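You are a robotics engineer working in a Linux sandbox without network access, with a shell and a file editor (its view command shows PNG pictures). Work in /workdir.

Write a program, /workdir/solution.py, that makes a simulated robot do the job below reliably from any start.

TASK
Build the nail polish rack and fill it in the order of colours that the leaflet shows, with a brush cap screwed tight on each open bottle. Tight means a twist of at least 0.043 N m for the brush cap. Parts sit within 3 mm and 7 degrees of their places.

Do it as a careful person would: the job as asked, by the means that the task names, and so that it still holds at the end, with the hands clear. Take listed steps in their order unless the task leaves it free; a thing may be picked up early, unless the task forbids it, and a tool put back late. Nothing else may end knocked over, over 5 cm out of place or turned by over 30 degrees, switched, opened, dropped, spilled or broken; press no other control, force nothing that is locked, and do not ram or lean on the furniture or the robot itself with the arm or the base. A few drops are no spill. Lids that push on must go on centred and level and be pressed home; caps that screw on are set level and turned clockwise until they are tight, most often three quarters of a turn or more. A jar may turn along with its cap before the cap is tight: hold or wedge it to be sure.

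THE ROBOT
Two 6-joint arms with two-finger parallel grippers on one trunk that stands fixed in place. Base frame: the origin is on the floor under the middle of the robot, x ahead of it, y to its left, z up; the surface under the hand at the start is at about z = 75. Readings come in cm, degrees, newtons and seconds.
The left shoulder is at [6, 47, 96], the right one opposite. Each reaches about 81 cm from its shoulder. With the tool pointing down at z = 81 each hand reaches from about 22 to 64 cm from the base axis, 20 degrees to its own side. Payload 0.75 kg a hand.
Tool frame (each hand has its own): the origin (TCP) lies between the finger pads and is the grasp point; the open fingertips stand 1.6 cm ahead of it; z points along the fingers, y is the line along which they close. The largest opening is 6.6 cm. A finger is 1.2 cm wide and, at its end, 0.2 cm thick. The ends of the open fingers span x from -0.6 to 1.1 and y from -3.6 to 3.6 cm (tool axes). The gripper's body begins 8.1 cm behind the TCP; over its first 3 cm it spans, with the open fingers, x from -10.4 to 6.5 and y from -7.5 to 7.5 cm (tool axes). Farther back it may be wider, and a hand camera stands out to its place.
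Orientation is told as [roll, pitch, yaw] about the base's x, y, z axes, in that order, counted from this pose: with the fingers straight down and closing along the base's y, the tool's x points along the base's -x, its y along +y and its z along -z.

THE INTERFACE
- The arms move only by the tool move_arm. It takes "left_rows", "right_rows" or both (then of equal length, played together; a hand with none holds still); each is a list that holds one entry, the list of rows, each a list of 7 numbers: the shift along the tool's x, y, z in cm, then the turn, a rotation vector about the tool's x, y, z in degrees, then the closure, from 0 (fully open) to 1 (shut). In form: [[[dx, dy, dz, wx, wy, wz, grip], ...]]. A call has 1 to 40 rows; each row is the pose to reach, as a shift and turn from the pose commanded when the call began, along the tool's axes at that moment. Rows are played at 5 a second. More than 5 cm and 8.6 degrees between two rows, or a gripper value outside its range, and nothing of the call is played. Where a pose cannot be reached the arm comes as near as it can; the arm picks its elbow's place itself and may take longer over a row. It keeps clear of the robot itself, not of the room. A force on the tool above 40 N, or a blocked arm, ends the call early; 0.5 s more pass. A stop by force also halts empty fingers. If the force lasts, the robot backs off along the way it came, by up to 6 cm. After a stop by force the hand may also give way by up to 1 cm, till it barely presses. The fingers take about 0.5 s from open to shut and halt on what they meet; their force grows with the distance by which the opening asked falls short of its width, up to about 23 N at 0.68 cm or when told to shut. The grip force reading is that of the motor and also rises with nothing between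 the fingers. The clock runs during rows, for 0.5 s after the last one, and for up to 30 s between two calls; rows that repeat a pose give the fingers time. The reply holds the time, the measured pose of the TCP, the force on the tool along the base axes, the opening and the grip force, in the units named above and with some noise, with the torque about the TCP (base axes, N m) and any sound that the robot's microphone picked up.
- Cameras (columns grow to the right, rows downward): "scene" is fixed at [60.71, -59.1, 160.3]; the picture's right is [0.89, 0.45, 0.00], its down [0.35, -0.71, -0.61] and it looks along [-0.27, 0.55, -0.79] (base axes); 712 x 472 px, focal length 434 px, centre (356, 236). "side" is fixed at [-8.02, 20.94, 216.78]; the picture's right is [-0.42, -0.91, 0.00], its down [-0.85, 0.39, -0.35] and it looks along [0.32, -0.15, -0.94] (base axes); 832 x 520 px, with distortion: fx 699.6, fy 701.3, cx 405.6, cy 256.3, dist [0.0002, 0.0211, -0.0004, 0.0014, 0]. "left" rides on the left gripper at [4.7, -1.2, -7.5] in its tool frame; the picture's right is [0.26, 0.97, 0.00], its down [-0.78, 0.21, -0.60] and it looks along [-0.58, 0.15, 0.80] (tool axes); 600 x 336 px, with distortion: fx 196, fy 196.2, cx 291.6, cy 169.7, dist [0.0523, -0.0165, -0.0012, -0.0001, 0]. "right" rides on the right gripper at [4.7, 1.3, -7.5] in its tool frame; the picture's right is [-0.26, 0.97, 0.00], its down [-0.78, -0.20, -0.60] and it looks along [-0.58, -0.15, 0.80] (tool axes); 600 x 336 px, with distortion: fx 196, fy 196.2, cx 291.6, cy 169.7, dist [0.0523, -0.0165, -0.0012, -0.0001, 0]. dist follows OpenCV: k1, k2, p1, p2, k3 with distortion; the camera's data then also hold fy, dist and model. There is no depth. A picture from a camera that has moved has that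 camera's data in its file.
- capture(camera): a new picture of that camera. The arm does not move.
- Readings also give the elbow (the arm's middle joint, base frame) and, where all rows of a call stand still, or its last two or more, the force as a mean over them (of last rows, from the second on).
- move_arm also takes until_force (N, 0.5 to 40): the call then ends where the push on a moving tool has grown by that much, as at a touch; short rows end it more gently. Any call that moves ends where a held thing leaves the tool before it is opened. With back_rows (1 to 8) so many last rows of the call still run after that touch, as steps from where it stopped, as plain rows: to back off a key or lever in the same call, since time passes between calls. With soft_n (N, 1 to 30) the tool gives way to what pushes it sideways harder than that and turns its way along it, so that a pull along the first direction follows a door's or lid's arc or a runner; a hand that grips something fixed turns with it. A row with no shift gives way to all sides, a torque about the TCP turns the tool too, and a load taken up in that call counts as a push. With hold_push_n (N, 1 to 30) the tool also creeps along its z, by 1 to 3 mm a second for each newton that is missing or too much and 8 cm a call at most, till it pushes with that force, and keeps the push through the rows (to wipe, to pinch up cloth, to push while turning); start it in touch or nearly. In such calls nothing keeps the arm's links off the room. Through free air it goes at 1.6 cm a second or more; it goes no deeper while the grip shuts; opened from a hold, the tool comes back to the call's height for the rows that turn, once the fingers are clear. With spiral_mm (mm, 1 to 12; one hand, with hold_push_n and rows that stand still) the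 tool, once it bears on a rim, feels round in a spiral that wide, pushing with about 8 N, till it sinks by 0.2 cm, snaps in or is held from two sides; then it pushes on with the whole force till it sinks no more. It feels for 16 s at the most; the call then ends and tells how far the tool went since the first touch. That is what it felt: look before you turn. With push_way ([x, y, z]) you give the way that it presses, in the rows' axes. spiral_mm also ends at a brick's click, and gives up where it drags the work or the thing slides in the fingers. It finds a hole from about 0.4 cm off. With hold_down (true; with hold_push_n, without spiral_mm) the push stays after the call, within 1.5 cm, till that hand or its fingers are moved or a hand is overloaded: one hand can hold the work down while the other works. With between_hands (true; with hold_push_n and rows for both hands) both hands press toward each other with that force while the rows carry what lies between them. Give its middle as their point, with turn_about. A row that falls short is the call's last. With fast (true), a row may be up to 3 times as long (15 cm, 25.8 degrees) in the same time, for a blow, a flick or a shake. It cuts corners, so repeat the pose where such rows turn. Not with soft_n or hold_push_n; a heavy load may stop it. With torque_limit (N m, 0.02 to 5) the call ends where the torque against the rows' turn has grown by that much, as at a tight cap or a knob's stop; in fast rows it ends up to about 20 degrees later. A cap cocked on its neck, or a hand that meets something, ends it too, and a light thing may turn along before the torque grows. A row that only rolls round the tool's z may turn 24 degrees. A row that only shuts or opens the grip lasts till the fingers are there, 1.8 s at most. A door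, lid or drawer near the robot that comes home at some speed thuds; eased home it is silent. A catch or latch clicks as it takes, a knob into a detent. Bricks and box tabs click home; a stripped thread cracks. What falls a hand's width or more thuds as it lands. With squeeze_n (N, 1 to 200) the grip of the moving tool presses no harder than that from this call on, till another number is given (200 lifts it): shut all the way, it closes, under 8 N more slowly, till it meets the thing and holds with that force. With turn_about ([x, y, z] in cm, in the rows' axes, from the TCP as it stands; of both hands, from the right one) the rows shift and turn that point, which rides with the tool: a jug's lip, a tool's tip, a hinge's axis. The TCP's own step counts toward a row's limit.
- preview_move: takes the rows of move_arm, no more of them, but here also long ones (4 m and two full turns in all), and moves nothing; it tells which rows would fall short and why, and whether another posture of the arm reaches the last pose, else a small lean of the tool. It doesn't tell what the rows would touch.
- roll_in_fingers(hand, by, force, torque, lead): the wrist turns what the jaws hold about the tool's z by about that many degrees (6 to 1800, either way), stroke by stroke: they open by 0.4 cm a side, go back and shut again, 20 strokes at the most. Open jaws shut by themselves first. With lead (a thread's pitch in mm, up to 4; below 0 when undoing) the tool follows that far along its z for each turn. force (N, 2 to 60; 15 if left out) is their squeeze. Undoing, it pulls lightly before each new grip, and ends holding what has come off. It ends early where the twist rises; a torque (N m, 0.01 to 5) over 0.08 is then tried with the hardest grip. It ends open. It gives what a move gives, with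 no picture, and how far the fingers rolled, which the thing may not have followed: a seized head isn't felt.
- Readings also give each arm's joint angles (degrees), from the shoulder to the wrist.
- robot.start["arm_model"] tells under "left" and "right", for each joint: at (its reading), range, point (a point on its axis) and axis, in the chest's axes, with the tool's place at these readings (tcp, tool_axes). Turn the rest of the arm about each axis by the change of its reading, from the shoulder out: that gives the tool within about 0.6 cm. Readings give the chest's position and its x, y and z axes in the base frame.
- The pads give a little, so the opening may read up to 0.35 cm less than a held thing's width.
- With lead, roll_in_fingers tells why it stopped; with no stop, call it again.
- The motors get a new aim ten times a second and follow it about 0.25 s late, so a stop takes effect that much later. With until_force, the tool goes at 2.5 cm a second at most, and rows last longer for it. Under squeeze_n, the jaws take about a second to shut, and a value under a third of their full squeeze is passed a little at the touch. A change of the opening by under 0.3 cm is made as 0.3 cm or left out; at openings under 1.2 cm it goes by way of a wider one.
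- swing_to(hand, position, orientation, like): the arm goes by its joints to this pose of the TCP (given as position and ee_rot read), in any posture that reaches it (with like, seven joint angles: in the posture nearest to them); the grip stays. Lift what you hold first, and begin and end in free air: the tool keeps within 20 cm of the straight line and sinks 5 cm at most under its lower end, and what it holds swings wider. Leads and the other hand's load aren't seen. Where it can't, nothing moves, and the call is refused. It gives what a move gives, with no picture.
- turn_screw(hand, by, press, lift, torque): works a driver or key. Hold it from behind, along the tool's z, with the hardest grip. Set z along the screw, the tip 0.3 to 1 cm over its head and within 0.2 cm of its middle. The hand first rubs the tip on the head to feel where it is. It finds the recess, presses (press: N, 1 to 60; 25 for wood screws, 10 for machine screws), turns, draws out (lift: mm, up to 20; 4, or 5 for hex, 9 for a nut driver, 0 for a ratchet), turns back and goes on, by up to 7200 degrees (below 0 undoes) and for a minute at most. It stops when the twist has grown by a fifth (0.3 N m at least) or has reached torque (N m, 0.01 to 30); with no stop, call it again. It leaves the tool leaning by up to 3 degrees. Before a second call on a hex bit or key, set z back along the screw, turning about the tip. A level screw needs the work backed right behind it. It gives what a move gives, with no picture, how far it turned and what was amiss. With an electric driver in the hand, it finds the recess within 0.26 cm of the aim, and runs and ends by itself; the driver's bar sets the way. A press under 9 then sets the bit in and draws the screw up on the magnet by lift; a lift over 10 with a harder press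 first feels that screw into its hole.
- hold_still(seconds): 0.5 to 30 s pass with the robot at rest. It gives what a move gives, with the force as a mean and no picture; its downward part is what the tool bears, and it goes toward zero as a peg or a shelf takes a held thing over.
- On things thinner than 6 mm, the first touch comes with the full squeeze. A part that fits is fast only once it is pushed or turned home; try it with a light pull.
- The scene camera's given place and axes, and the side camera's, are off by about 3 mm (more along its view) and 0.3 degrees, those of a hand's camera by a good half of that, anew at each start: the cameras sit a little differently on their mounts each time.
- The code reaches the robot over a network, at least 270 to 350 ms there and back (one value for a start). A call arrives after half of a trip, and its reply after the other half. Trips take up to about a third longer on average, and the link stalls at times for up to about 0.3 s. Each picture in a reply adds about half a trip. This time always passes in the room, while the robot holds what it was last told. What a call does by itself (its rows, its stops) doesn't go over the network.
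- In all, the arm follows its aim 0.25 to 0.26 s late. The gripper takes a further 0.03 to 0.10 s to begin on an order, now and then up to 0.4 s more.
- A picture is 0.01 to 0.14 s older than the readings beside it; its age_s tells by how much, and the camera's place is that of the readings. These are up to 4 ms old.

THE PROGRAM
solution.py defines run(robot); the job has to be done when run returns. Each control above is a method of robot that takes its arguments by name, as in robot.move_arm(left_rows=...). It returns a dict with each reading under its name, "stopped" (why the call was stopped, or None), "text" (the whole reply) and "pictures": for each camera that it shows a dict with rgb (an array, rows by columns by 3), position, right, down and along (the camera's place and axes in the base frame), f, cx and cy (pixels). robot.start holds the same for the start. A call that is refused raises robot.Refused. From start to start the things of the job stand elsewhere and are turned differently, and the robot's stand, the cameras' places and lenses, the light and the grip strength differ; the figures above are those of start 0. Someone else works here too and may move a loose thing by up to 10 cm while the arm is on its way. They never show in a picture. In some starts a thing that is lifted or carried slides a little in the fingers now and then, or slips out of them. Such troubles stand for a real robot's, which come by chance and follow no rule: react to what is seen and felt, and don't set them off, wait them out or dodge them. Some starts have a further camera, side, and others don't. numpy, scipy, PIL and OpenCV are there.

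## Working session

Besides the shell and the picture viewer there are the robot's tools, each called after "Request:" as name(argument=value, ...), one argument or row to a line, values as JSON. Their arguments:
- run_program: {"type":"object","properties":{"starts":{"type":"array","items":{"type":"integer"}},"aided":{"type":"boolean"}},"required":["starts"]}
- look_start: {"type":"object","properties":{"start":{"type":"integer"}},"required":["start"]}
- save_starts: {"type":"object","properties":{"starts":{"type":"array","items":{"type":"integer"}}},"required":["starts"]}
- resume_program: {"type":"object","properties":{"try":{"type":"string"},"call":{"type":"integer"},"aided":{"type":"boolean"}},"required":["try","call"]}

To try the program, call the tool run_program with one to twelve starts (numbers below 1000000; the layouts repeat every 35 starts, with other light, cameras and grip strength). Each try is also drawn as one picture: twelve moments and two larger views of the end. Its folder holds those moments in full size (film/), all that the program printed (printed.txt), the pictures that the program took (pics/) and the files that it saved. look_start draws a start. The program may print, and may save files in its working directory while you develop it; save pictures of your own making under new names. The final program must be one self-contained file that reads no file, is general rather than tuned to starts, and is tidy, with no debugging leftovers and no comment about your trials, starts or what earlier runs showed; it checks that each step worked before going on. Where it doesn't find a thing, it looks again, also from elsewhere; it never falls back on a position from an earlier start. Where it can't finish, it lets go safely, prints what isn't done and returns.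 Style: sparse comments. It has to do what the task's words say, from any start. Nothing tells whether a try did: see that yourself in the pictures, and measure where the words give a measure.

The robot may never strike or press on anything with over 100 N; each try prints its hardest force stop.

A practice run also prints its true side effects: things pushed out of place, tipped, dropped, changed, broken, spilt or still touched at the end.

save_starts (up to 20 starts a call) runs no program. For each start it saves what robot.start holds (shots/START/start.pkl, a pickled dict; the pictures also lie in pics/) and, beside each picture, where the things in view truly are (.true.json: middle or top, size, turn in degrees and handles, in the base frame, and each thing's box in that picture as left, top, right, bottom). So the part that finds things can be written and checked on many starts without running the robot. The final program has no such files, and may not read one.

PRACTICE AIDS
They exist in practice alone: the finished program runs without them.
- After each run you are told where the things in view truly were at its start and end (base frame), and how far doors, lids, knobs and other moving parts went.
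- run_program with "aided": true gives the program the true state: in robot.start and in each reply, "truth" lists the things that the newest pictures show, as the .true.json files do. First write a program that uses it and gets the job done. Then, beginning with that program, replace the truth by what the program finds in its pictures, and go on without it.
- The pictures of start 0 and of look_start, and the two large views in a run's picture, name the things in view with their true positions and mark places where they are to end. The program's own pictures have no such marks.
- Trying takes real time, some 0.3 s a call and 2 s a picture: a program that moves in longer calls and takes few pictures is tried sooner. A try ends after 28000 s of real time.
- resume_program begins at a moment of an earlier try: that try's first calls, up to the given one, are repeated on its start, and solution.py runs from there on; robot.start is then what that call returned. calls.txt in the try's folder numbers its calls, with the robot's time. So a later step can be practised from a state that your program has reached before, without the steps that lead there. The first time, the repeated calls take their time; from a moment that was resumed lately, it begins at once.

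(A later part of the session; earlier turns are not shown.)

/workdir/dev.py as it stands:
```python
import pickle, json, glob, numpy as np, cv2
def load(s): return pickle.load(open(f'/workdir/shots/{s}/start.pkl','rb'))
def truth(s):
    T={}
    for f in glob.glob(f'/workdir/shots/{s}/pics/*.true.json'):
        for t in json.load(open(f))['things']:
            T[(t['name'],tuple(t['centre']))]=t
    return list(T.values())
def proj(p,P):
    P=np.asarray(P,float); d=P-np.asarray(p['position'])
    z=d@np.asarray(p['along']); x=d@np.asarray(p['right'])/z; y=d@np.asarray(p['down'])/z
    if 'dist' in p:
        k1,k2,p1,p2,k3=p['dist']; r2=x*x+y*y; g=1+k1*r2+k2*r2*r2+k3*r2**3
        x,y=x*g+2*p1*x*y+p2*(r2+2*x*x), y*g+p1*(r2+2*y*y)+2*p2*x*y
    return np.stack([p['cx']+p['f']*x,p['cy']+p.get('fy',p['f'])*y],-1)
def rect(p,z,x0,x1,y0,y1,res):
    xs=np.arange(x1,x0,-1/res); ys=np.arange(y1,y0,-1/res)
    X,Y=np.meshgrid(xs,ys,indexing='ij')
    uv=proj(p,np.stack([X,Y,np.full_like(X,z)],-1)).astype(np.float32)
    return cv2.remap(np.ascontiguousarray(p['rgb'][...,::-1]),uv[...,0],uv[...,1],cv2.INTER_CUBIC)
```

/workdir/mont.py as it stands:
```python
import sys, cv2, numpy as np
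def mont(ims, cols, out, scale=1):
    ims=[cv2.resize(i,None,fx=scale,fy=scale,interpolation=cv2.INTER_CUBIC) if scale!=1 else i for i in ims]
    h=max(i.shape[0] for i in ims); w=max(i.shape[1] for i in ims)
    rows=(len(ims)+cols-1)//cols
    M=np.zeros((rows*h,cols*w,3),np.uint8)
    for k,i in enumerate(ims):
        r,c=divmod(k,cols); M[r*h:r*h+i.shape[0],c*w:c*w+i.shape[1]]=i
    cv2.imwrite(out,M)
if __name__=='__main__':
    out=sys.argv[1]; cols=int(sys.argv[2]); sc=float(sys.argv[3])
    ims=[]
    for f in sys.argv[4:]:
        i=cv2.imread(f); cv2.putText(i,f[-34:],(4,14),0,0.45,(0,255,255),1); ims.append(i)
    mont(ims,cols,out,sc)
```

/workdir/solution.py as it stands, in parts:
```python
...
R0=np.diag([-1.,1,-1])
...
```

View /workdir/v/a.png

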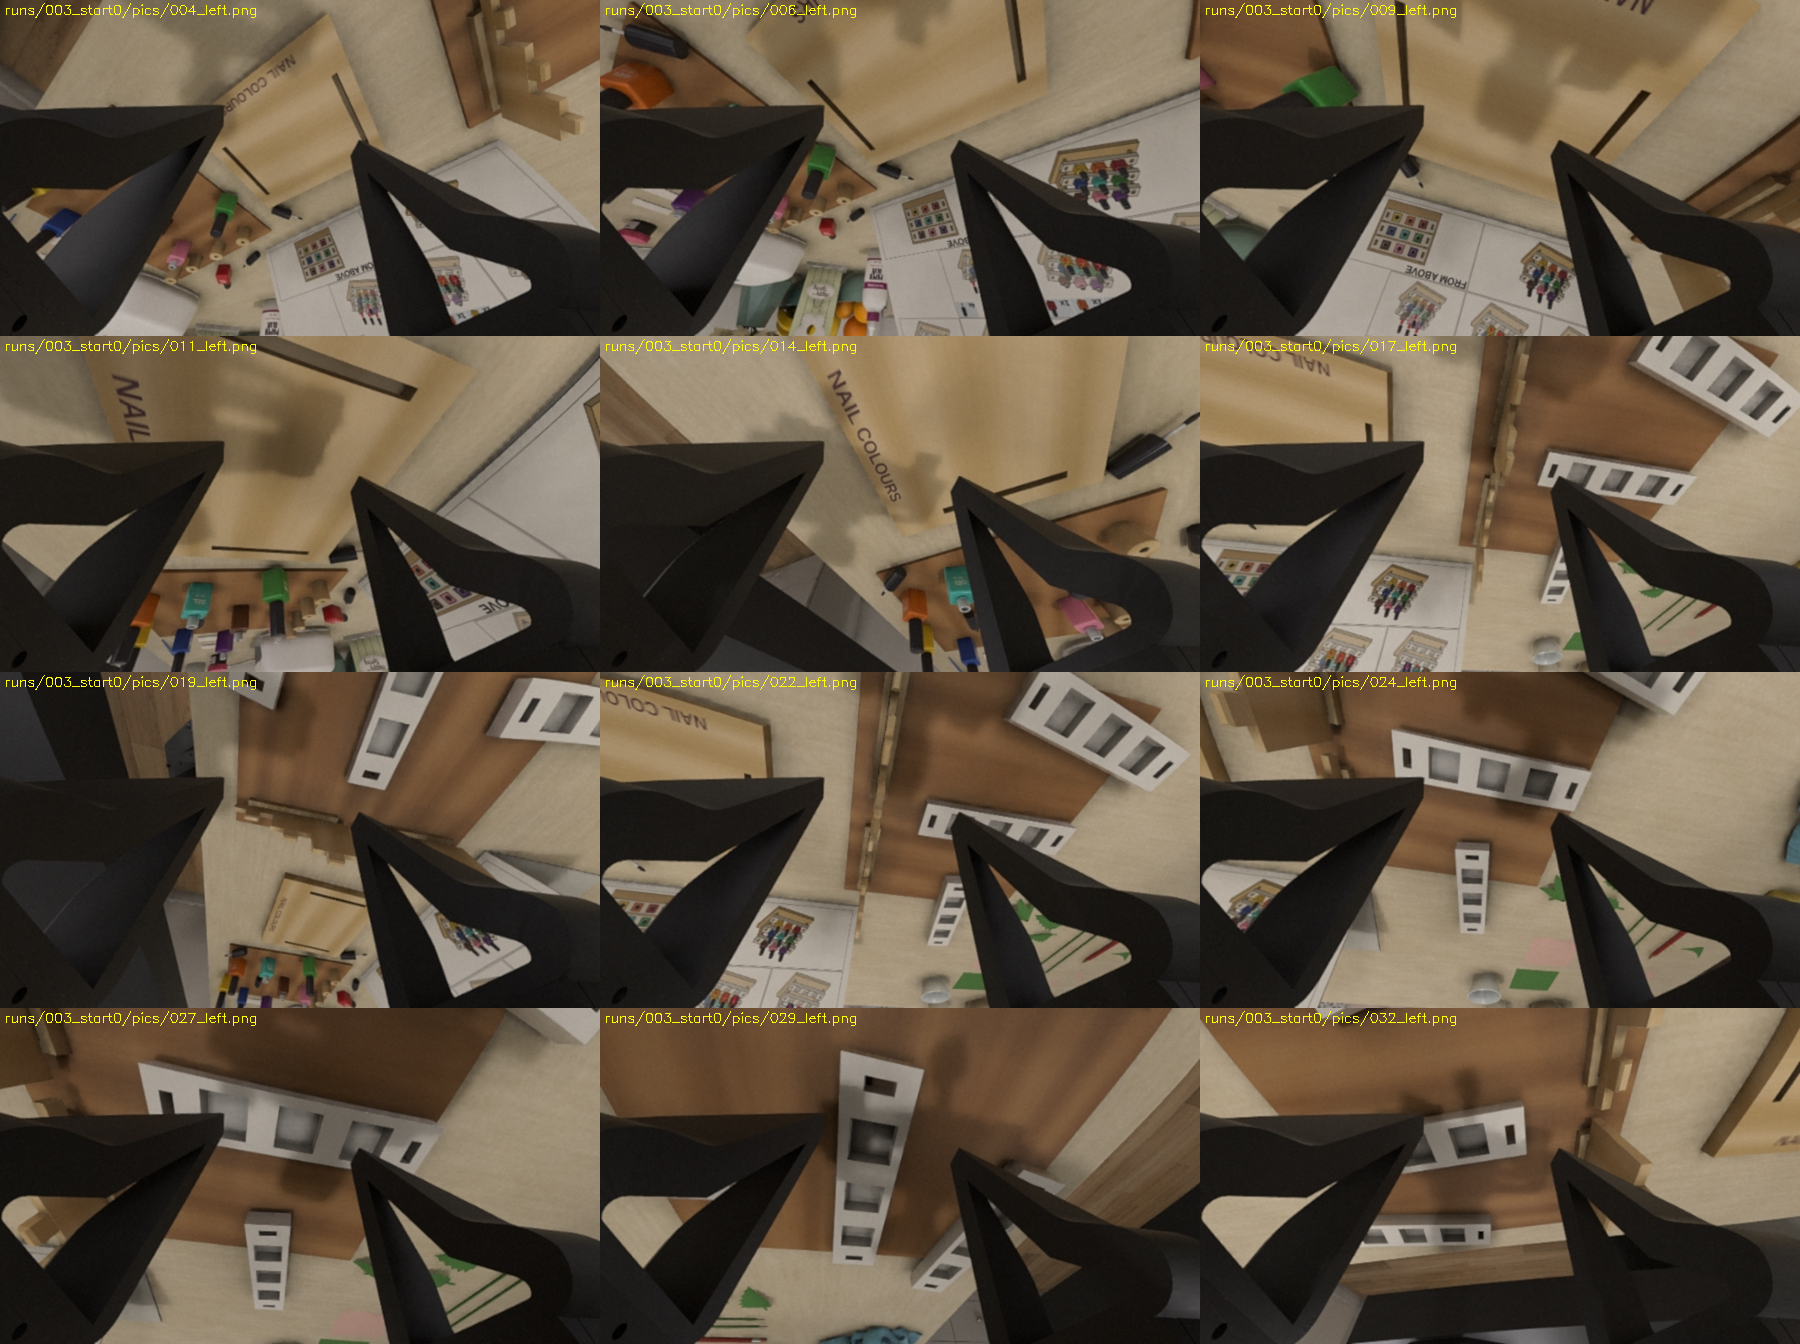

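```bash
cd /workdir; python3 mont.py v/a.png 3 1 runs/003_start0/pics/0{46,49,51,54,56,59,61,64,66}_right.png; python3 -c "
import cv2,numpy as np
a=cv2.imread('runs/003_start0/pics/004_left.png')[0:160,420:600]; b=cv2.imread('runs/003_start0/pics/024_left.png')[0:160,0:180];c=cv2.imread('runs/003_start0/pics/019_left.png')[100:260,220:400]
cv2.imwrite('v/b.png',cv2.resize(np.hstack([a,b,c]),None,fx=3.3,fy=3.3,interpolation=cv2.INTER_CUBIC))"
```

```text
(no output)
```

View /workdir/v/a.png

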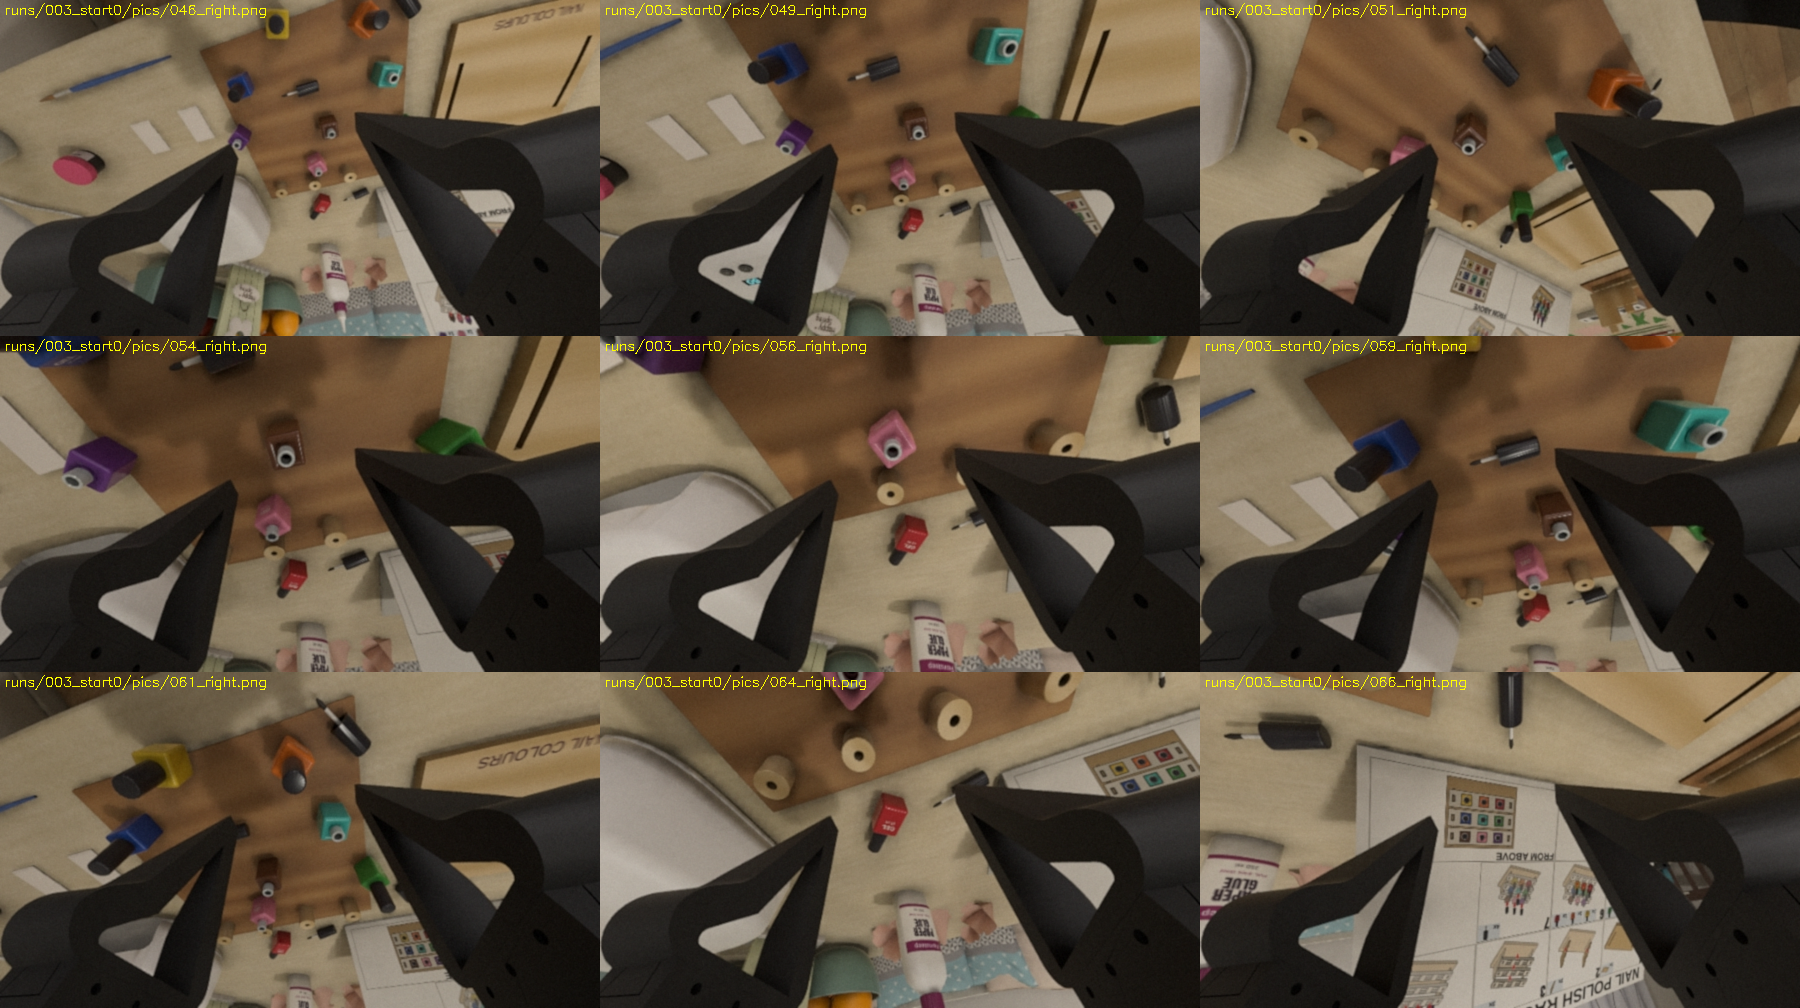

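View /workdir/v/b.png

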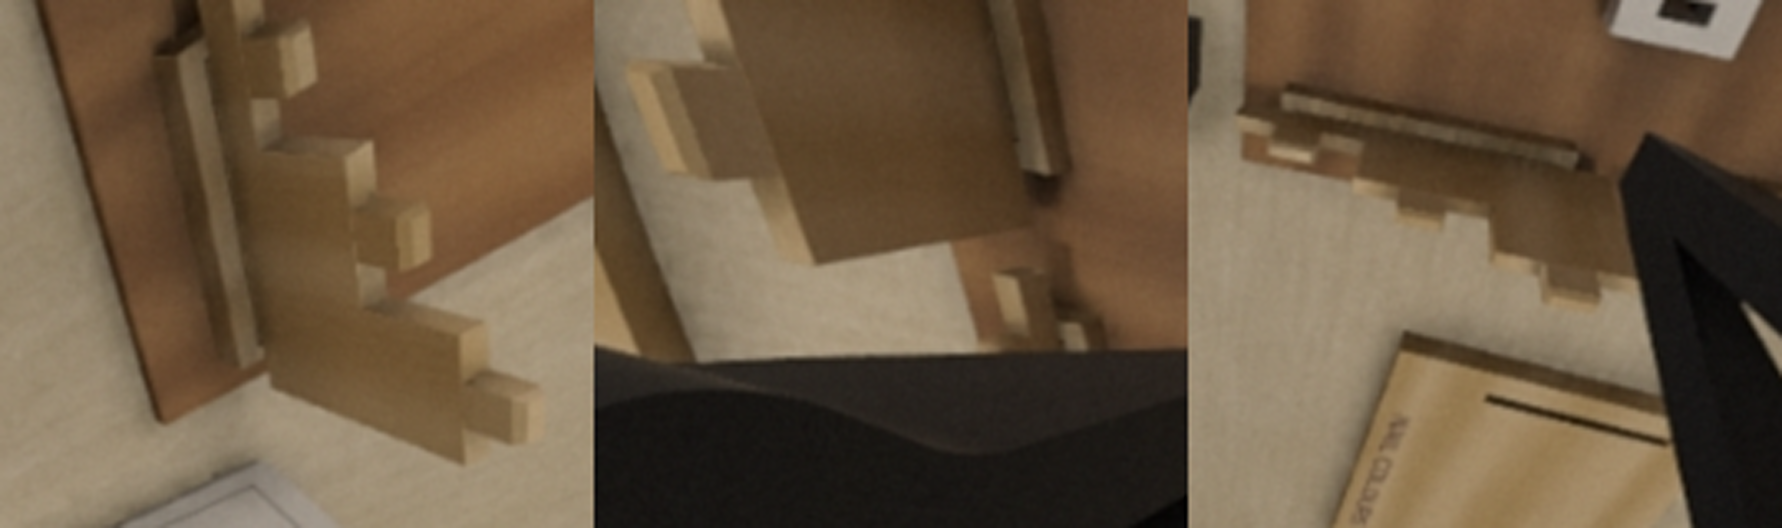

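```bash
cd /workdir; mkdir -p src; cat > src/kin.py <<'E'
import numpy as np
from scipy.spatial.transform import Rotation as Rot
UP=np.array([0.,0,1]); R0=np.diag([-1.,1,-1])
def rv(v): return Rot.from_rotvec(np.radians(v)).as_matrix()
def rvof(R): return np.degrees(Rot.from_matrix(R).as_rotvec())
def Rx(a):
    c,s=np.cos(np.radians(a)),np.sin(np.radians(a)); return np.array([[1,0,0],[0,c,-s],[0,s,c]])
def Ry(a):
    c,s=np.cos(np.radians(a)),np.sin(np.radians(a)); return np.array([[c,0,s],[0,1,0],[-s,0,c]])
def Rz(a):
    c,s=np.cos(np.radians(a)),np.sin(np.radians(a)); return np.array([[c,-s,0],[s,c,0],[0,0,1]])
def pose(R,p):
    T=np.eye(4); T[:3,:3]=R; T[:3,3]=p; return T
def inv(T): return pose(T[:3,:3].T,-T[:3,:3].T@T[:3,3])
def rot_of(rpy): return Rz(rpy[2])@Ry(rpy[1])@Rx(rpy[0])@R0
def rpy_of(R): return Rot.from_matrix(R@R0).as_euler('xyz',degrees=True)
L1=np.hypot(30,6); BEND=np.degrees(np.arctan2(6,30)); L2=30.; L3=20.
SH={'left':np.array([6.,47,96]),'right':np.array([6.,-47,96])}
LO=np.array([-175,-104,12,-175,-105,-175.]); HI=np.array([175,70,178,175,126,175.])
def fk(h,q):
    A=Rz(q[0]); F=A@Ry(q[1]+q[2])
    R=F@Rz(q[3])@Ry(q[4])@Rz(q[5])
    return pose(R,SH[h]+L1*(A@Ry(q[1]+BEND))[:,2]+L2*F[:,2]+L3*R[:,2])
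def ik(h,T):
    w=T[:3,3]-L3*T[:3,2]-SH[h]; r=np.hypot(w[0],w[1]); d=np.hypot(r,w[2])
    c=(d*d-L1*L1-L2*L2)/(2*L1*L2)
    if abs(c)>1: return None
    e=np.arccos(c); s=np.arctan2(r,w[2])-np.arctan2(L2*np.sin(e),L1+L2*c)
    q=[np.degrees(np.arctan2(w[1],w[0])),np.degrees(s)-BEND,np.degrees(e)+BEND]
    M=(Rz(q[0])@Ry(q[1]+q[2])).T@T[:3,:3]
    return np.array(q+list(np.degrees([np.arctan2(M[1,2],M[0,2]),np.arccos(np.clip(M[2,2],-1,1)),np.arctan2(M[2,1],-M[2,0])])))
def qread(h,r):
    j=r[h+'_joint angles']; s=-1 if h=='left' else 1
    return np.array([s*j[0],j[1],j[3],s*j[4],j[5],s*j[6]])
def Tread(h,r): return pose(rot_of(r[h+'_ee_rot']),r[h+'_position'])
E
python3 -c "
import sys; sys.path.insert(0,'src')
from kin import *
import pickle
np.set_printoptions(precision=2,suppress=True,linewidth=150)
L=pickle.load(open('runs/003_start0/log.pkl','rb'))
for h,p,R,r,c in L[::2]:
    q=qread(h,r); T=Tread(h,r); print(h,q,ik(h,T)-q, fk(h,q)[:3,3]-T[:3,3])
    P=c['pictures'][h]; C=pose(np.array([P['right'],P['down'],P['along']]).T,P['position']); X=inv(T)@C; print('     ',X[:3,3],rvof(X[:3,:3]))
print(L[0][3]['truth'] if not isinstance(L[0][3]['truth'],list) else len(L[0][3]['truth']), L[0][4]['taken'])
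"
```

```text
left [-49.   34.3  64.3  -0.1  80.6  -0. ] [-0.   -0.08  0.06  0.    0.02 -0.09] [ 0.02 -0.02 -0.04]
      [ 4.73 -1.24 -7.48] [-31.23 -23.99  72.53]
left [-48.5  41.   69.7  -0.4  53.6 -47.7] [-0.08 -0.17  0.11  0.11 -0.01 -0.15] [ 0.05  0.01 -0.1 ]
      [ 4.69 -1.26 -7.52] [-31.17 -23.98  72.47]
left [-51.6  45.7  60.1  -0.   73.5  78.1] [-0.01 -0.19  0.17 -0.03 -0.1  -0.1 ] [ 0.02  0.01 -0.1 ]
      [ 4.73 -1.19 -7.52] [-31.13 -23.97  72.53]
left [-24.8   1.9 116.6  -0.8  62.4  65.7] [ 0.02 -0.07  0.06 -0.03 -0.01 -0.09] [ 0.02 -0.01 -0.02]
      [ 4.71 -1.24 -7.54] [-31.19 -23.9   72.53]
left [ -9.2  10.4 109.4  -1.   60.7  -8.6] [-0.05 -0.12  0.06  0.1   0.05 -0.11] [ 0.04 -0.   -0.05]
      [ 4.68 -1.2  -7.53] [-31.21 -24.12  72.48]
left [ -17.6   21.6  111.2   -1.4   46.9 -106.8] [-0.03 -0.07 -0.02  0.1   0.09 -0.14] [ 0.   -0.   -0.06]
      [ 4.71 -1.26 -7.55] [-31.04 -24.05  72.47]
left [ -16.8   22.7  100.9   -2.    55.8 -175.3] [ 0.02 -0.01 -0.01  0.03  0.14  0.03] [ 0.03 -0.03 -0.01]
      [ 4.7  -1.26 -7.54] [-31.06 -23.95  72.44]
left [ -14.6   27.1   90.7    4.7   68.8 -175.3] [-0.   -0.08  0.09 -0.03  0.01 -0.02] [ 0.04  0.   -0.02]
      [ 4.71 -1.28 -7.55] [-31.03 -24.06  72.48]
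left [  -2.1   12.5   89.2  -51.7   63.3 -144.4] [ 0.02 -0.14  0.15  0.13  0.07 -0.13] [ 0.1  -0.03  0.01]
      [ 4.75 -1.28 -7.55] [-31.14 -24.    72.59]
right [33.1 13.2 99.9  0.2 67.1 33. ] [-0.03 -0.1   0.09 -0.08 -0.03  0.13] [ 0.01  0.06 -0.02]
      [ 4.63  1.32 -7.55] [-25.77 -33.36 100.85]
right [31.8 27.9 91.   0.3 61.  31.2] [-0.01 -0.1   0.15  0.05 -0.02  0.02] [ 0.06  0.03 -0.01]
      [ 4.63  1.36 -7.54] [-25.74 -33.44 100.86]
right [ 32.6  16.1 113.2   0.3  51.9  32.2] [-0.04 -0.15  0.12  0.02 -0.03  0.06] [ 0.03  0.04 -0.05]
      [ 4.62  1.34 -7.58] [-25.71 -33.42 100.84]
right [21.5 37.9 72.   0.5 60.  21.5] [-0.04 -0.16  0.18  0.03 -0.02 -0.01] [ 0.05  0.05 -0.05]
      [ 4.66  1.34 -7.53] [-25.74 -33.43 100.88]
right [18.3 46.5 62.1  0.7 51.4 -0.3] [-0.   -0.14  0.28  0.03 -0.14 -0.06] [0.06 0.02 0.01]
      [ 4.62  1.3  -7.54] [-25.65 -33.44 100.87]
16 
```

```bash
cd /workdir; sed -i 's/L1=np.hypot(30,6); BEND=np.degrees(np.arctan2(6,30)); L2=30.; L3=20./L1=np.hypot(30,5.955); BEND=np.degrees(np.arctan2(5.955,30)); L2=30.; L3=19.97/' src/kin.py
cat > src/exp2.py <<'E'
import pickle, time
LOG=[]
def run(robot):
    rng=np.random.default_rng(1)
    qc={}
    def send(h,qs,g=0,rep=2):
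        T0=inv(fk(h,qc[h])); rows=[]
        for q in qs:
            D=T0@fk(h,q); rows.append([*map(float,D[:3,3]),*map(float,rvof(D[:3,:3])),g])
        rows+=[rows[-1]]*rep
        r=robot.move_arm(**{h+'_rows':[rows]}); qc[h]=qs[-1].copy()
        if r['stopped']: print(r['text'])
        return r
    def goq(h,q,cap=False,rep=2,tag=''):
        q0=qc[h]; n=1
        while True:
            qs=[q0+(q-q0)*k/n for k in range(n+1)]; Ts=[fk(h,a) for a in qs]
            if all(np.linalg.norm(a[:3,3]-b[:3,3])<4.8 and np.linalg.norm(rvof(a[:3,:3].T@b[:3,:3]))<8.3 for a,b in zip(Ts,Ts[1:])): break
            n+=1
        qs=qs[1:]
        while len(qs)>36: send(h,qs[:36],rep=0); qs=qs[36:]
        r=send(h,qs,rep=rep)
        c=robot.capture(camera=h) if cap else None
        LOG.append((tag,h,q.copy(),{k:v for k,v in r.items() if k not in('truth','pictures')},c))
    def swing(h,T):
        t=time.time()
        r=robot.swing_to(hand=h,position=list(map(float,T[:3,3])),orientation=list(map(float,rpy_of(T[:3,:3])))); qc[h]=ik(h,T)
        print('swing',r['time'],time.time()-t,np.round(qread(h,r)-qc[h],2))
    tr=robot.start['truth']; B=[t for t in tr if t['name']=='polish rack base'][0]; c=np.array(B['centre'])
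    home={'left':pose(R0,[30,30,100]),'right':pose(R0,[30,-30,100])}
    for h in home: swing(h,home[h])
    for h in home:
        n=0
        while n<16:
            az=np.degrees(np.arctan2(*(c-SH[h])[1::-1])); tilt=rng.uniform(-10,45); yaw=rng.uniform(-100,100)
            R=Rz(az+rng.uniform(-40,40))@Ry(-tilt)@Rz(yaw)@R0
            v=R@np.array([-.35,0,.94]); 
            if v[2]>-.55: continue
            cam=c+[*rng.uniform(-3,3,2),0]-v*rng.uniform(22,30); p=cam-R@[4.7,0,-7.5]
            q=ik(h,pose(R,p))
            if q is None or (q<LO+3).any() or (q>HI-3).any() or q[4]<15 or p[2]<89 or p[0]>c[0]+2: continue
            goq(h,q,True,tag='view'); n+=1
        T=pose(R0,[38,15 if h=='left' else -15,95]); q0=ik(h,T); goq(h,q0)
        q=q0.copy()
        for k in range(24):
            q=q0+rng.normal(0,1,6)*(0.4 if k%3 else 1.5)
            goq(h,q,rep=0 if k%2 else 3,tag='small')
        for k in range(6): goq(h,q,rep=4,tag='hold')
        goq(h,ik(h,home[h]))
    pickle.dump((robot.start,LOG),open('log.pkl','wb'))
E
cat src/kin.py src/exp2.py > solution.py
```

```text
(no output)
```

Request:
run_program(
  starts=[0,5,22],
  aided=true,
)

```text
start 0: the program ran to its end; ended at 207 s after 130 calls; force stops 0; side effects: none; picture: runs/004_start0/film.png
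truly, at the start (base frame, cm): polish rack base middle [45.8, 4.4, 75.7], turned -94.0 degrees; stepped side middle [36.7, 26.3, 80.1], turned -89.0 degrees; stepped side middle [51.9, 26.5, 80.1], turned -89.0 degrees; pocket tier middle [32.2, 46.2, 76.4], turned -100.0 degrees; pocket tier middle [43.6, 41.4, 76.4], turned -89.0 degrees; pocket tier middle [61.9, 42.1, 76.3], turned 9.0 degrees; polish bottle middle [64.7, -28.7, 76.3], turned -128.0 degrees; polish bottle middle [32.4, -16.6, 79.1], turned -138.0 degrees; polish bottle middle [29.7, -27.0, 79.1], turned -17.0 degrees; polish bottle middle [48.7, -10.7, 79.1], turned 122.0 degrees; polish bottle middle [39.3, -14.2, 78.0], turned 162.0 degrees; polish bottle middle [34.9, -34.3, 79.1], turned 93.0 degrees; polish bottle middle [42.3, -38.0, 78.0], turned 32.0 degrees; polish bottle middle [51.6, -26.6, 78.0], turned -70.0 degrees; polish bottle middle [44.8, -23.2, 78.0], turned -4.0 degrees; brush cap middle [57.3, -4.9, 75.9], turned 126.0 degrees
truly, at the end (base frame, cm): polish rack base middle [45.8, 4.4, 75.7], turned -94.0 degrees; stepped side middle [36.7, 26.3, 80.1], turned -89.0 degrees; stepped side middle [51.9, 26.5, 80.1], turned -89.0 degrees; pocket tier middle [32.2, 46.2, 76.4], turned -100.0 degrees; pocket tier middle [43.6, 41.4, 76.4], turned -89.0 degrees; pocket tier middle [61.9, 42.1, 76.3], turned 9.0 degrees; polish bottle middle [64.7, -28.7, 76.3], turned -128.0 degrees; polish bottle middle [32.4, -16.6, 79.1], turned -138.0 degrees; polish bottle middle [29.7, -27.0, 79.1], turned -17.0 degrees; polish bottle middle [48.7, -10.7, 79.1], turned 122.0 degrees; polish bottle middle [39.3, -14.2, 78.0], turned 162.0 degrees; polish bottle middle [34.9, -34.3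, 79.1], turned 93.0 degrees; polish bottle middle [42.3, -38.0, 78.0], turned 32.0 degrees; polish bottle middle [51.6, -26.6, 78.0], turned -70.0 degrees; polish bottle middle [44.8, -23.2, 78.0], turned -4.0 degrees; brush cap middle [57.3, -4.9, 75.9], turned 126.0 degrees
swing 2.0 1.0353615283966064 [-0.39  1.75 -0.19  0.1   0.24 -0.19]
swing 3.7 0.7892961502075195 [ 0.19  1.75 -0.29  0.    0.44  0.19]

start 5: the program ran to its end; ended at 209 s after 130 calls; force stops 0; side effects: none; picture: runs/004_start5/film.png
truly, at the start (base frame, cm): polish rack base middle [35.8, -3.4, 75.7], turned -90.0 degrees; stepped side middle [27.8, 15.4, 80.1], turned -90.0 degrees; stepped side middle [43.0, 15.3, 80.1], turned -90.0 degrees; pocket tier middle [26.0, 30.4, 76.4], turned -90.0 degrees; pocket tier middle [35.0, 30.4, 76.4], turned -90.0 degrees; pocket tier middle [47.2, 34.0, 76.4], turned 140.0 degrees; polish bottle middle [35.4, -37.7, 79.1], turned -108.0 degrees; polish bottle middle [19.9, -52.8, 76.3], turned 68.0 degrees; polish bottle middle [29.0, -46.6, 79.1], turned -57.0 degrees; polish bottle middle [36.4, -31.6, 79.1], turned -1.0 degrees; polish bottle middle [25.5, -41.6, 78.0], turned 98.0 degrees; polish bottle middle [38.3, -43.3, 79.1], turned 29.0 degrees; polish bottle middle [50.7, -45.1, 77.7], turned -127.0 degrees; polish bottle middle [32.7, -17.1, 76.3], turned 41.0 degrees; polish bottle middle [28.6, -32.4, 78.0], turned 169.0 degrees; brush cap middle [45.7, -17.1, 75.9], turned -127.0 degrees
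truly, at the end (base frame, cm): polish rack base middle [35.8, -3.4, 75.7], turned -90.0 degrees; stepped side middle [27.8, 15.4, 80.1], turned -90.0 degrees; stepped side middle [43.0, 15.3, 80.1], turned -90.0 degrees; pocket tier middle [26.0, 30.4, 76.4], turned -90.0 degrees; pocket tier middle [35.0, 30.4, 76.4], turned -90.0 degrees; pocket tier middle [47.2, 34.0, 76.4], turned 140.0 degrees; polish bottle middle [35.4, -37.7, 79.1], turned -108.0 degrees; polish bottle middle [19.9, -52.8, 76.3], turned 68.0 degrees; polish bottle middle [29.0, -46.6, 79.1], turned -57.0 degrees; polish bottle middle [36.4, -31.6, 79.1], turned -1.0 degrees; polish bottle middle [25.5, -41.6, 78.0], turned 98.0 degrees; polish bottle middle [38.3, -43.3, 79.1], turned 29.0 degrees; polish bottle middle [50.7, -45.1, 77.7], turned -127.0 degrees; polish bottle middle [32.7, -17.1, 76.3], turned 41.0 degrees; polish bottle middle [28.6, -32.4, 78.0], turned 169.0 degrees; brush cap middle [45.7, -17.1, 75.9], turned -127.0 degrees
swing 2.4 1.4234576225280762 [-0.09  1.45 -0.09  0.1   0.24 -0.09]
swing 4.1 1.0255255699157715 [-0.31 -0.15 -0.19 -0.1   0.24 -0.31]

start 22: the program ran to its end; ended at 210 s after 130 calls; force stops 0; side effects: none; picture: runs/004_start22/film.png
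truly, at the start (base frame, cm): polish rack base middle [44.6, -1.2, 75.7], turned -4.0 degrees; stepped side middle [31.9, 19.5, 80.1], turned -90.0 degrees; stepped side middle [47.1, 19.5, 80.1], turned -90.0 degrees; pocket tier middle [28.7, 41.7, 76.4], turned 112.0 degrees; pocket tier middle [39.0, 34.5, 76.4], turned -90.0 degrees; pocket tier middle [58.9, 30.4, 76.2], turned -148.0 degrees; polish bottle middle [41.1, -12.5, 76.3], turned -123.0 degrees; polish bottle middle [28.2, -35.8, 79.1], turned -2.0 degrees; polish bottle middle [31.5, -26.3, 79.1], turned -105.0 degrees; polish bottle middle [59.1, -29.0, 76.3], turned -89.0 degrees; polish bottle middle [45.5, -37.5, 78.0], turned -81.0 degrees; polish bottle middle [35.2, -34.0, 79.1], turned -7.0 degrees; polish bottle middle [32.6, -44.4, 77.8], turned 128.0 degrees; polish bottle middle [25.1, -30.6, 78.0], turned 20.0 degrees; polish bottle middle [37.7, -13.7, 77.6], turned 163.0 degrees; brush cap middle [50.8, -15.8, 76.5], turned 53.0 degrees
truly, at the end (base frame, cm): polish rack base middle [44.6, -1.2, 75.7], turned -4.0 degrees; stepped side middle [31.9, 19.5, 80.1], turned -90.0 degrees; stepped side middle [47.1, 19.5, 80.1], turned -90.0 degrees; pocket tier middle [28.7, 41.7, 76.4], turned 112.0 degrees; pocket tier middle [39.0, 34.5, 76.4], turned -90.0 degrees; pocket tier middle [58.9, 30.4, 76.2], turned -148.0 degrees; polish bottle middle [41.1, -12.5, 76.3], turned -123.0 degrees; polish bottle middle [28.2, -35.8, 79.1], turned -2.0 degrees; polish bottle middle [31.5, -26.3, 79.1], turned -105.0 degrees; polish bottle middle [59.1, -29.0, 76.3], turned -89.0 degrees; polish bottle middle [45.5, -37.5, 78.0], turned -81.0 degrees; polish bottle middle [35.2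, -34.0, 79.1], turned -7.0 degrees; polish bottle middle [32.6, -44.4, 77.8], turned 128.0 degrees; polish bottle middle [25.1, -30.6, 78.0], turned 20.0 degrees; polish bottle middle [37.7, -13.7, 77.6], turned 163.0 degrees; brush cap middle [50.8, -15.8, 76.5], turned 53.0 degrees
swing 2.2 1.2095093727111816 [-0.19  1.75 -0.19 -0.1   0.14 -0.19]
swing 3.5 0.7097771167755127 [-0.21  1.75 -0.29 -0.1   0.34 -0.31]
```

```bash
cd /workdir; ls runs; cat runs/*5_start5/printed.txt | head
```

```text
003_start0
004_start0
004_start22
004_start5cat: 'runs/*5_start5/printed.txt': No such file or directory
```

```bash
cd /workdir; cat > an1.py <<'E'
import sys; sys.path.insert(0,'src')
from kin import *
import pickle, cv2
np.set_printoptions(precision=2,suppress=True,linewidth=170)
im=np.full((3*300,6*300,3),255,np.uint8)
for row,s in enumerate((0,5,22)):
    st,L=pickle.load(open(f'runs/004_start{s}/log.pkl','rb'))
    prev={}
    for tag,h,q,r,c in L:
        m=ik(h,Tread(h,r)); m=(m+qread(h,r))/2
        if h in prev:
            d=q-prev[h]; mv=m-prev[h]
            for j in range(6):
                col={'view':(0,0,255),'small':(255,0,0) if h=='left' else (0,160,0),'hold':(0,0,0),'':(0,0,255)}[tag]
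                cv2.circle(im,(int(j*300+150+np.clip(d[j],-3,3)*45),int(row*300+150-(m-q)[j]*(70 if j==1 else 140))),2,col,-1)
            if s==0 and h=='left' and tag!='view': print(tag,d,mv,m-q,np.array(r[h+'_ft_force']))
        prev[h]=m
    for j in range(6):
        cv2.line(im,(j*300,row*300+150),(j*300+290,row*300+150),(180,180,180)); cv2.line(im,(j*300+150,row*300),(j*300+150,row*300+290),(180,180,180))
cv2.imwrite('v/a.png',im)
E
python3 an1.py | tail -22
```

```text
small [ 3.05  1.07 -2.28  0.21 -1.18  0.8 ] [ 2.78  1.13 -1.41  0.16 -0.8   0.71] [-0.26  0.06  0.87 -0.05  0.38 -0.09] [-9.7  8.1  0.1]
small [-2.99 -2.34  0.34 -0.62  0.83 -0.13] [-2.71 -0.09  1.   -0.47  0.13  0.01] [ 0.28  2.25  0.67  0.15 -0.7   0.14] [11.1 -9.4 -2.1]
small [ 0.13 -3.23 -0.33 -0.5   0.32  0.04] [ 0.04 -0.72  0.07 -0.33  0.27  0.23] [-0.09  2.51  0.41  0.17 -0.06  0.19] [ 4.9 -5.6 -3.8]
small [-0.31 -2.2  -0.79  1.42 -0.25 -0.31] [-0.   -0.09 -0.3   1.01  0.1  -0.04] [ 0.31  2.11  0.49 -0.41  0.35  0.28] [-2.   1.7 -5.6]
small [-0.08 -2.4  -0.56 -0.51 -0.32 -0.37] [-0.   -0.04  0.03 -0.3  -0.18 -0.31] [0.07 2.36 0.59 0.21 0.14 0.06] [ 1.7 -1.8 -5.4]
small [ 0.34 -1.99 -0.24 -1.22  0.48  0.34] [ 0.19  0.   -0.04 -1.01  0.33  0.47] [-0.14  1.99  0.2   0.22 -0.16  0.13] [ 4.8 -5.7 -2.5]
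small [-2.12 -1.   -1.09 -1.1   0.13 -0.5 ] [-1.82  0.   -0.59 -0.98  0.27 -0.46] [0.29 1.   0.51 0.12 0.14 0.04] [-5.1  5.8 -2.6]
small [ 1.91 -2.8   1.27  1.33 -0.9   0.48] [ 1.74 -0.27  1.12  1.28 -0.75  0.59] [-0.16  2.53 -0.15 -0.05  0.15  0.11] [ 11.7 -11.9  -1. ]
small [-0.06 -1.75 -0.71  0.27  0.57 -0.66] [ 0.02 -0.   -0.02  0.2   0.1  -0.56] [ 0.07  1.75  0.7  -0.07 -0.46  0.1 ] [-0.6  1.6 -4.6]
small [ 1.09 -2.59 -1.86  0.21  1.03 -0.14] [ 0.98 -0.11 -1.57  0.04  1.18  0.02] [-0.1   2.47  0.3  -0.17  0.15  0.17] [-0.4  0.2 -6.5]
small [-1.26 -1.52  0.3  -0.36 -0.8  -0.37] [-1.19  0.03  0.04 -0.04 -0.45 -0.44] [ 0.07  1.55 -0.26  0.32  0.35 -0.07] [ 7.6 -7.8  2.6]
small [ 0.29 -1.82  1.33 -0.27 -0.62  0.75] [ 0.08 -0.02  1.01 -0.17 -0.28  0.7 ] [-0.21  1.8  -0.32  0.11  0.34 -0.05] [ 5.2 -6.7  0.7]
small [-3.49  2.87 -1.09 -0.84  1.2  -0.14] [-3.29  2.69 -0.1  -0.72  0.85  0.01] [ 0.19 -0.18  0.99  0.11 -0.35  0.15] [-9.1 10.2 -2.2]
small [ 2.78 -4.22  0.4   0.8  -1.05  0.1 ] [ 2.4  -1.47  0.32  0.6  -0.89 -0.02] [-0.38  2.75 -0.08 -0.2   0.16 -0.12] [ 11.2 -12.5  -1. ]
small [ 0.73 -2.82 -0.18  0.11 -0.61 -0.17] [ 0.38 -0.29  0.06  0.04 -0.39 -0.03] [-0.35  2.53  0.25 -0.08  0.22  0.13] [ 7.  -8.6 -1.5]
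hold [ 0.35 -2.53 -0.25  0.08 -0.22 -0.13] [ 0.01 -0.06  0.05 -0.   -0.06 -0.24] [-0.34  2.47  0.3  -0.08  0.15 -0.11] [ 8.  -8.7 -1.8]
hold [ 0.34 -2.47 -0.3   0.08 -0.15  0.11] [ 0.02 -0.06 -0.01 -0.   -0.03 -0.03] [-0.32  2.42  0.29 -0.08  0.12 -0.14] [ 6.9 -7.7 -1.2]
hold [ 0.32 -2.42 -0.29  0.08 -0.12  0.14] [ 0.05 -0.05  0.04  0.   -0.06  0.  ] [-0.27  2.36  0.33 -0.08  0.06 -0.14] [ 7.  -7.3 -2. ]
hold [ 0.27 -2.36 -0.33  0.08 -0.06  0.14] [ 0.   -0.04 -0.05  0.05  0.05  0.  ] [-0.26  2.32  0.28 -0.03  0.1  -0.13] [ 5.8 -7.  -1.8]
hold [ 0.26 -2.32 -0.28  0.03 -0.1   0.13] [ 0.   -0.05  0.05  0.   -0.12  0.  ] [-0.26  2.27  0.32 -0.03 -0.01 -0.13] [ 6.1 -6.7 -1.5]
hold [ 0.26 -2.27 -0.32  0.03  0.01  0.13] [ 0.01 -0.05  0.    0.    0.05  0.01] [-0.25  2.22  0.32 -0.03  0.03 -0.12] [ 6.  -6.2 -1.3]
 [ 10.3  -33.86  30.23   0.3    1.35   9.9 ] [ 10.03 -31.85  29.95   0.23   1.14   9.59] [-0.27  2.02 -0.28 -0.08 -0.22 -0.31] [ 9.  -7.7 -0.3]
```

View /workdir/v/a.png

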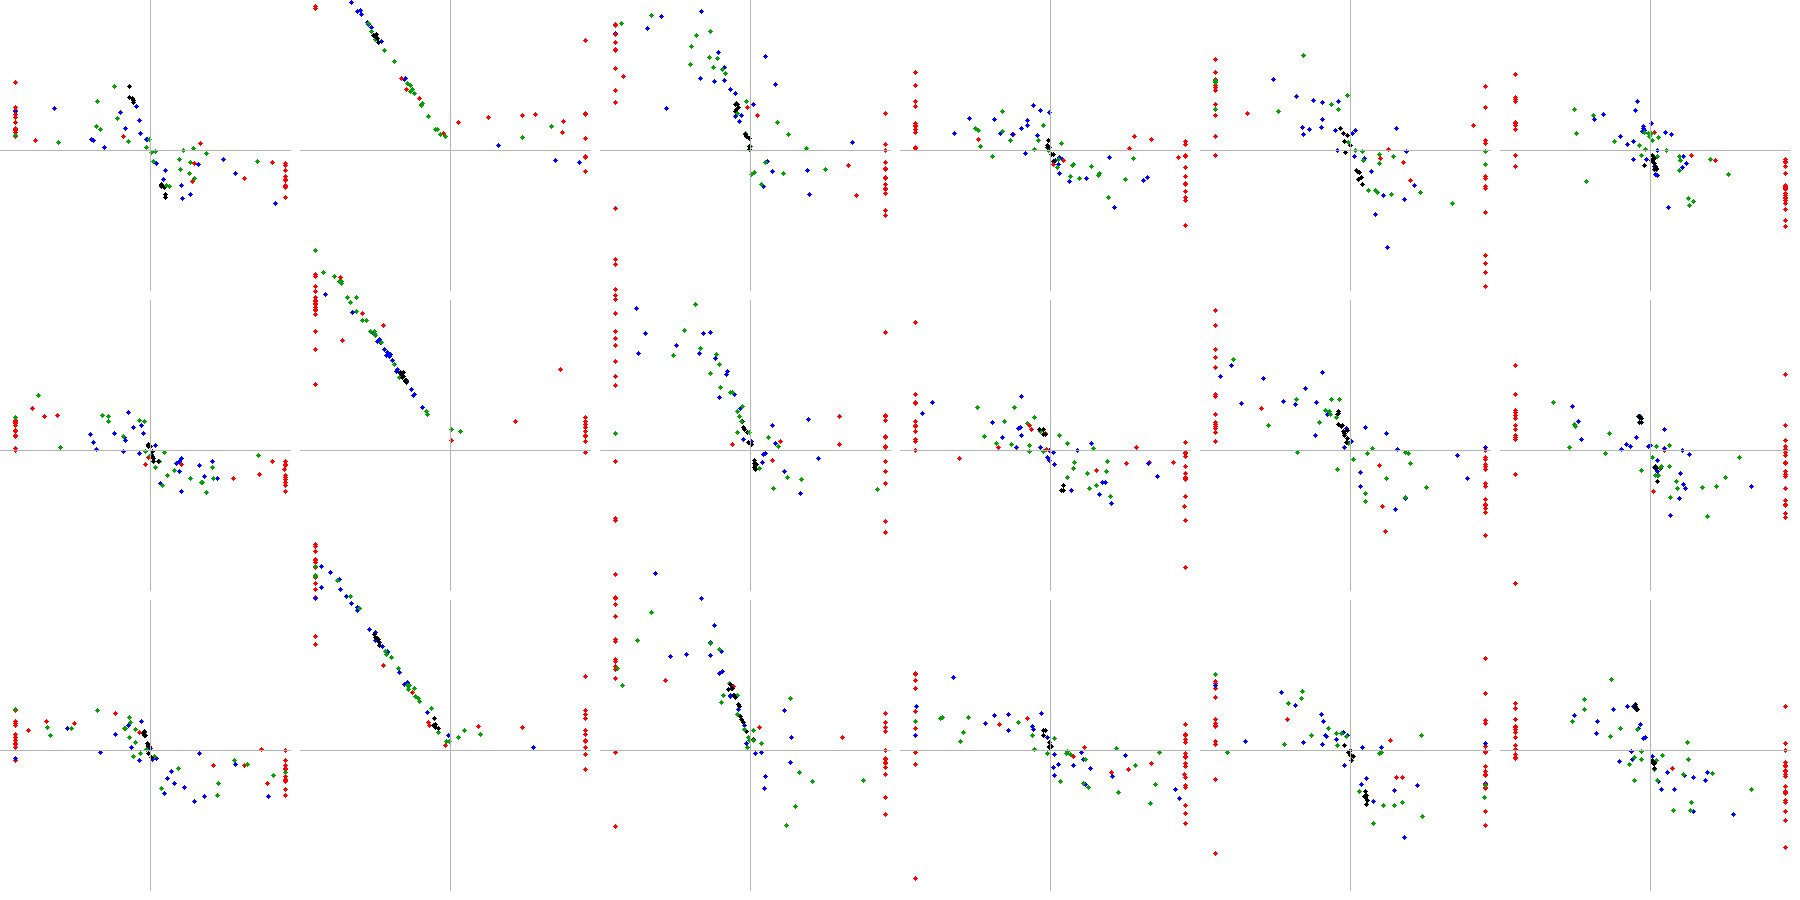

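```bash
cd /workdir; cat > an2.py <<'E'
from dev import *
import sys; sys.path.insert(0,'src')
from kin import *
from mont import mont
def patch(p,c,R,ext,res,axes=(0,1),off=0):
    u=np.arange(-ext[0],ext[0]+1e-6,1/res); v=np.arange(ext[1],-ext[1]-1e-6,-1/res)
    U,V=np.meshgrid(u,v); P=np.zeros(U.shape+(3,)); P[...,axes[0]]=U; P[...,axes[1]]=V; P[...,3-sum(axes)]=off
    uv=proj(p,P@R.T+c).astype(np.float32)
    return cv2.remap(np.ascontiguousarray(p['rgb'][...,::-1]),uv[...,0],uv[...,1],cv2.INTER_CUBIC)
def stack(name,ext,res,off,axes=(0,1),cond=lambda v:v[2]>.85):
    ims=[]
    for s in range(35):
        d=load(s)
        for t in truth(s):
            if t['name']!=name or t['tilt']: continue
            for cam in('scene','side'):
                p=d['pictures'][cam]; R=Rz(t['yaw']); v=R.T@(np.array(p['position'])-t['centre']); v/=np.linalg.norm(v)
                if not cond(v): continue
                o=off*np.sign(v[3-sum(axes)])
                im=patch(p,np.array(t['centre']),R,ext,res,axes,o).astype(np.float32)
                if (im.mean(2)<60).mean()<.06: ims.append(im/im.mean()*150)
    ref=np.median(ims,0)
    for it in range(3):
        out=[]
        for im in ims:
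            try:
                cc,W=cv2.findTransformECC(ref.mean(2).astype(np.float32),im.mean(2),np.eye(2,3,dtype=np.float32),cv2.MOTION_EUCLIDEAN,(3,40,1e-4),None,15 if it==0 else 5)
                if cc>.7: out.append(cv2.warpAffine(im,W,im.shape[1::-1],flags=cv2.INTER_LINEAR|cv2.WARP_INVERSE_MAP,borderMode=cv2.BORDER_REPLICATE))
            except cv2.error: pass
        ref=np.median(out,0)
    print(name,len(ims),len(out))
    ref=np.clip(ref,0,255).astype(np.uint8)
    for x in range(-int(ext[0]),int(ext[0])+1):
        for y in range(-int(ext[1]),int(ext[1])+1):
            cv2.circle(ref,(int((x+ext[0])*res),int((ext[1]-y)*res)),1 if x and y else 2,(255,0,0),-1)
    return ref
if __name__=='__main__':
    a=stack('polish rack base',(11,10),30,.8); b=stack('pocket tier',(11,3),30,.8); c=stack('stepped side',(8,5.5),40,.3,(1,2),lambda v:abs(v[0])>.5)
    M=np.zeros((800,1320,3),np.uint8); M[:a.shape[0],:a.shape[1]]=a; M[610:610+b.shape[0],:b.shape[1]]=b; M[:c.shape[0],670:670+c.shape[1]]=c
    cv2.imwrite('v/a.png',M)
E
time python3 an2.py
```

```text
polish rack base 14 11
pocket tier 79 77
stepped side 16 5
real	0m32.328s
user	0m34.194s
sys	0m3.007s
```

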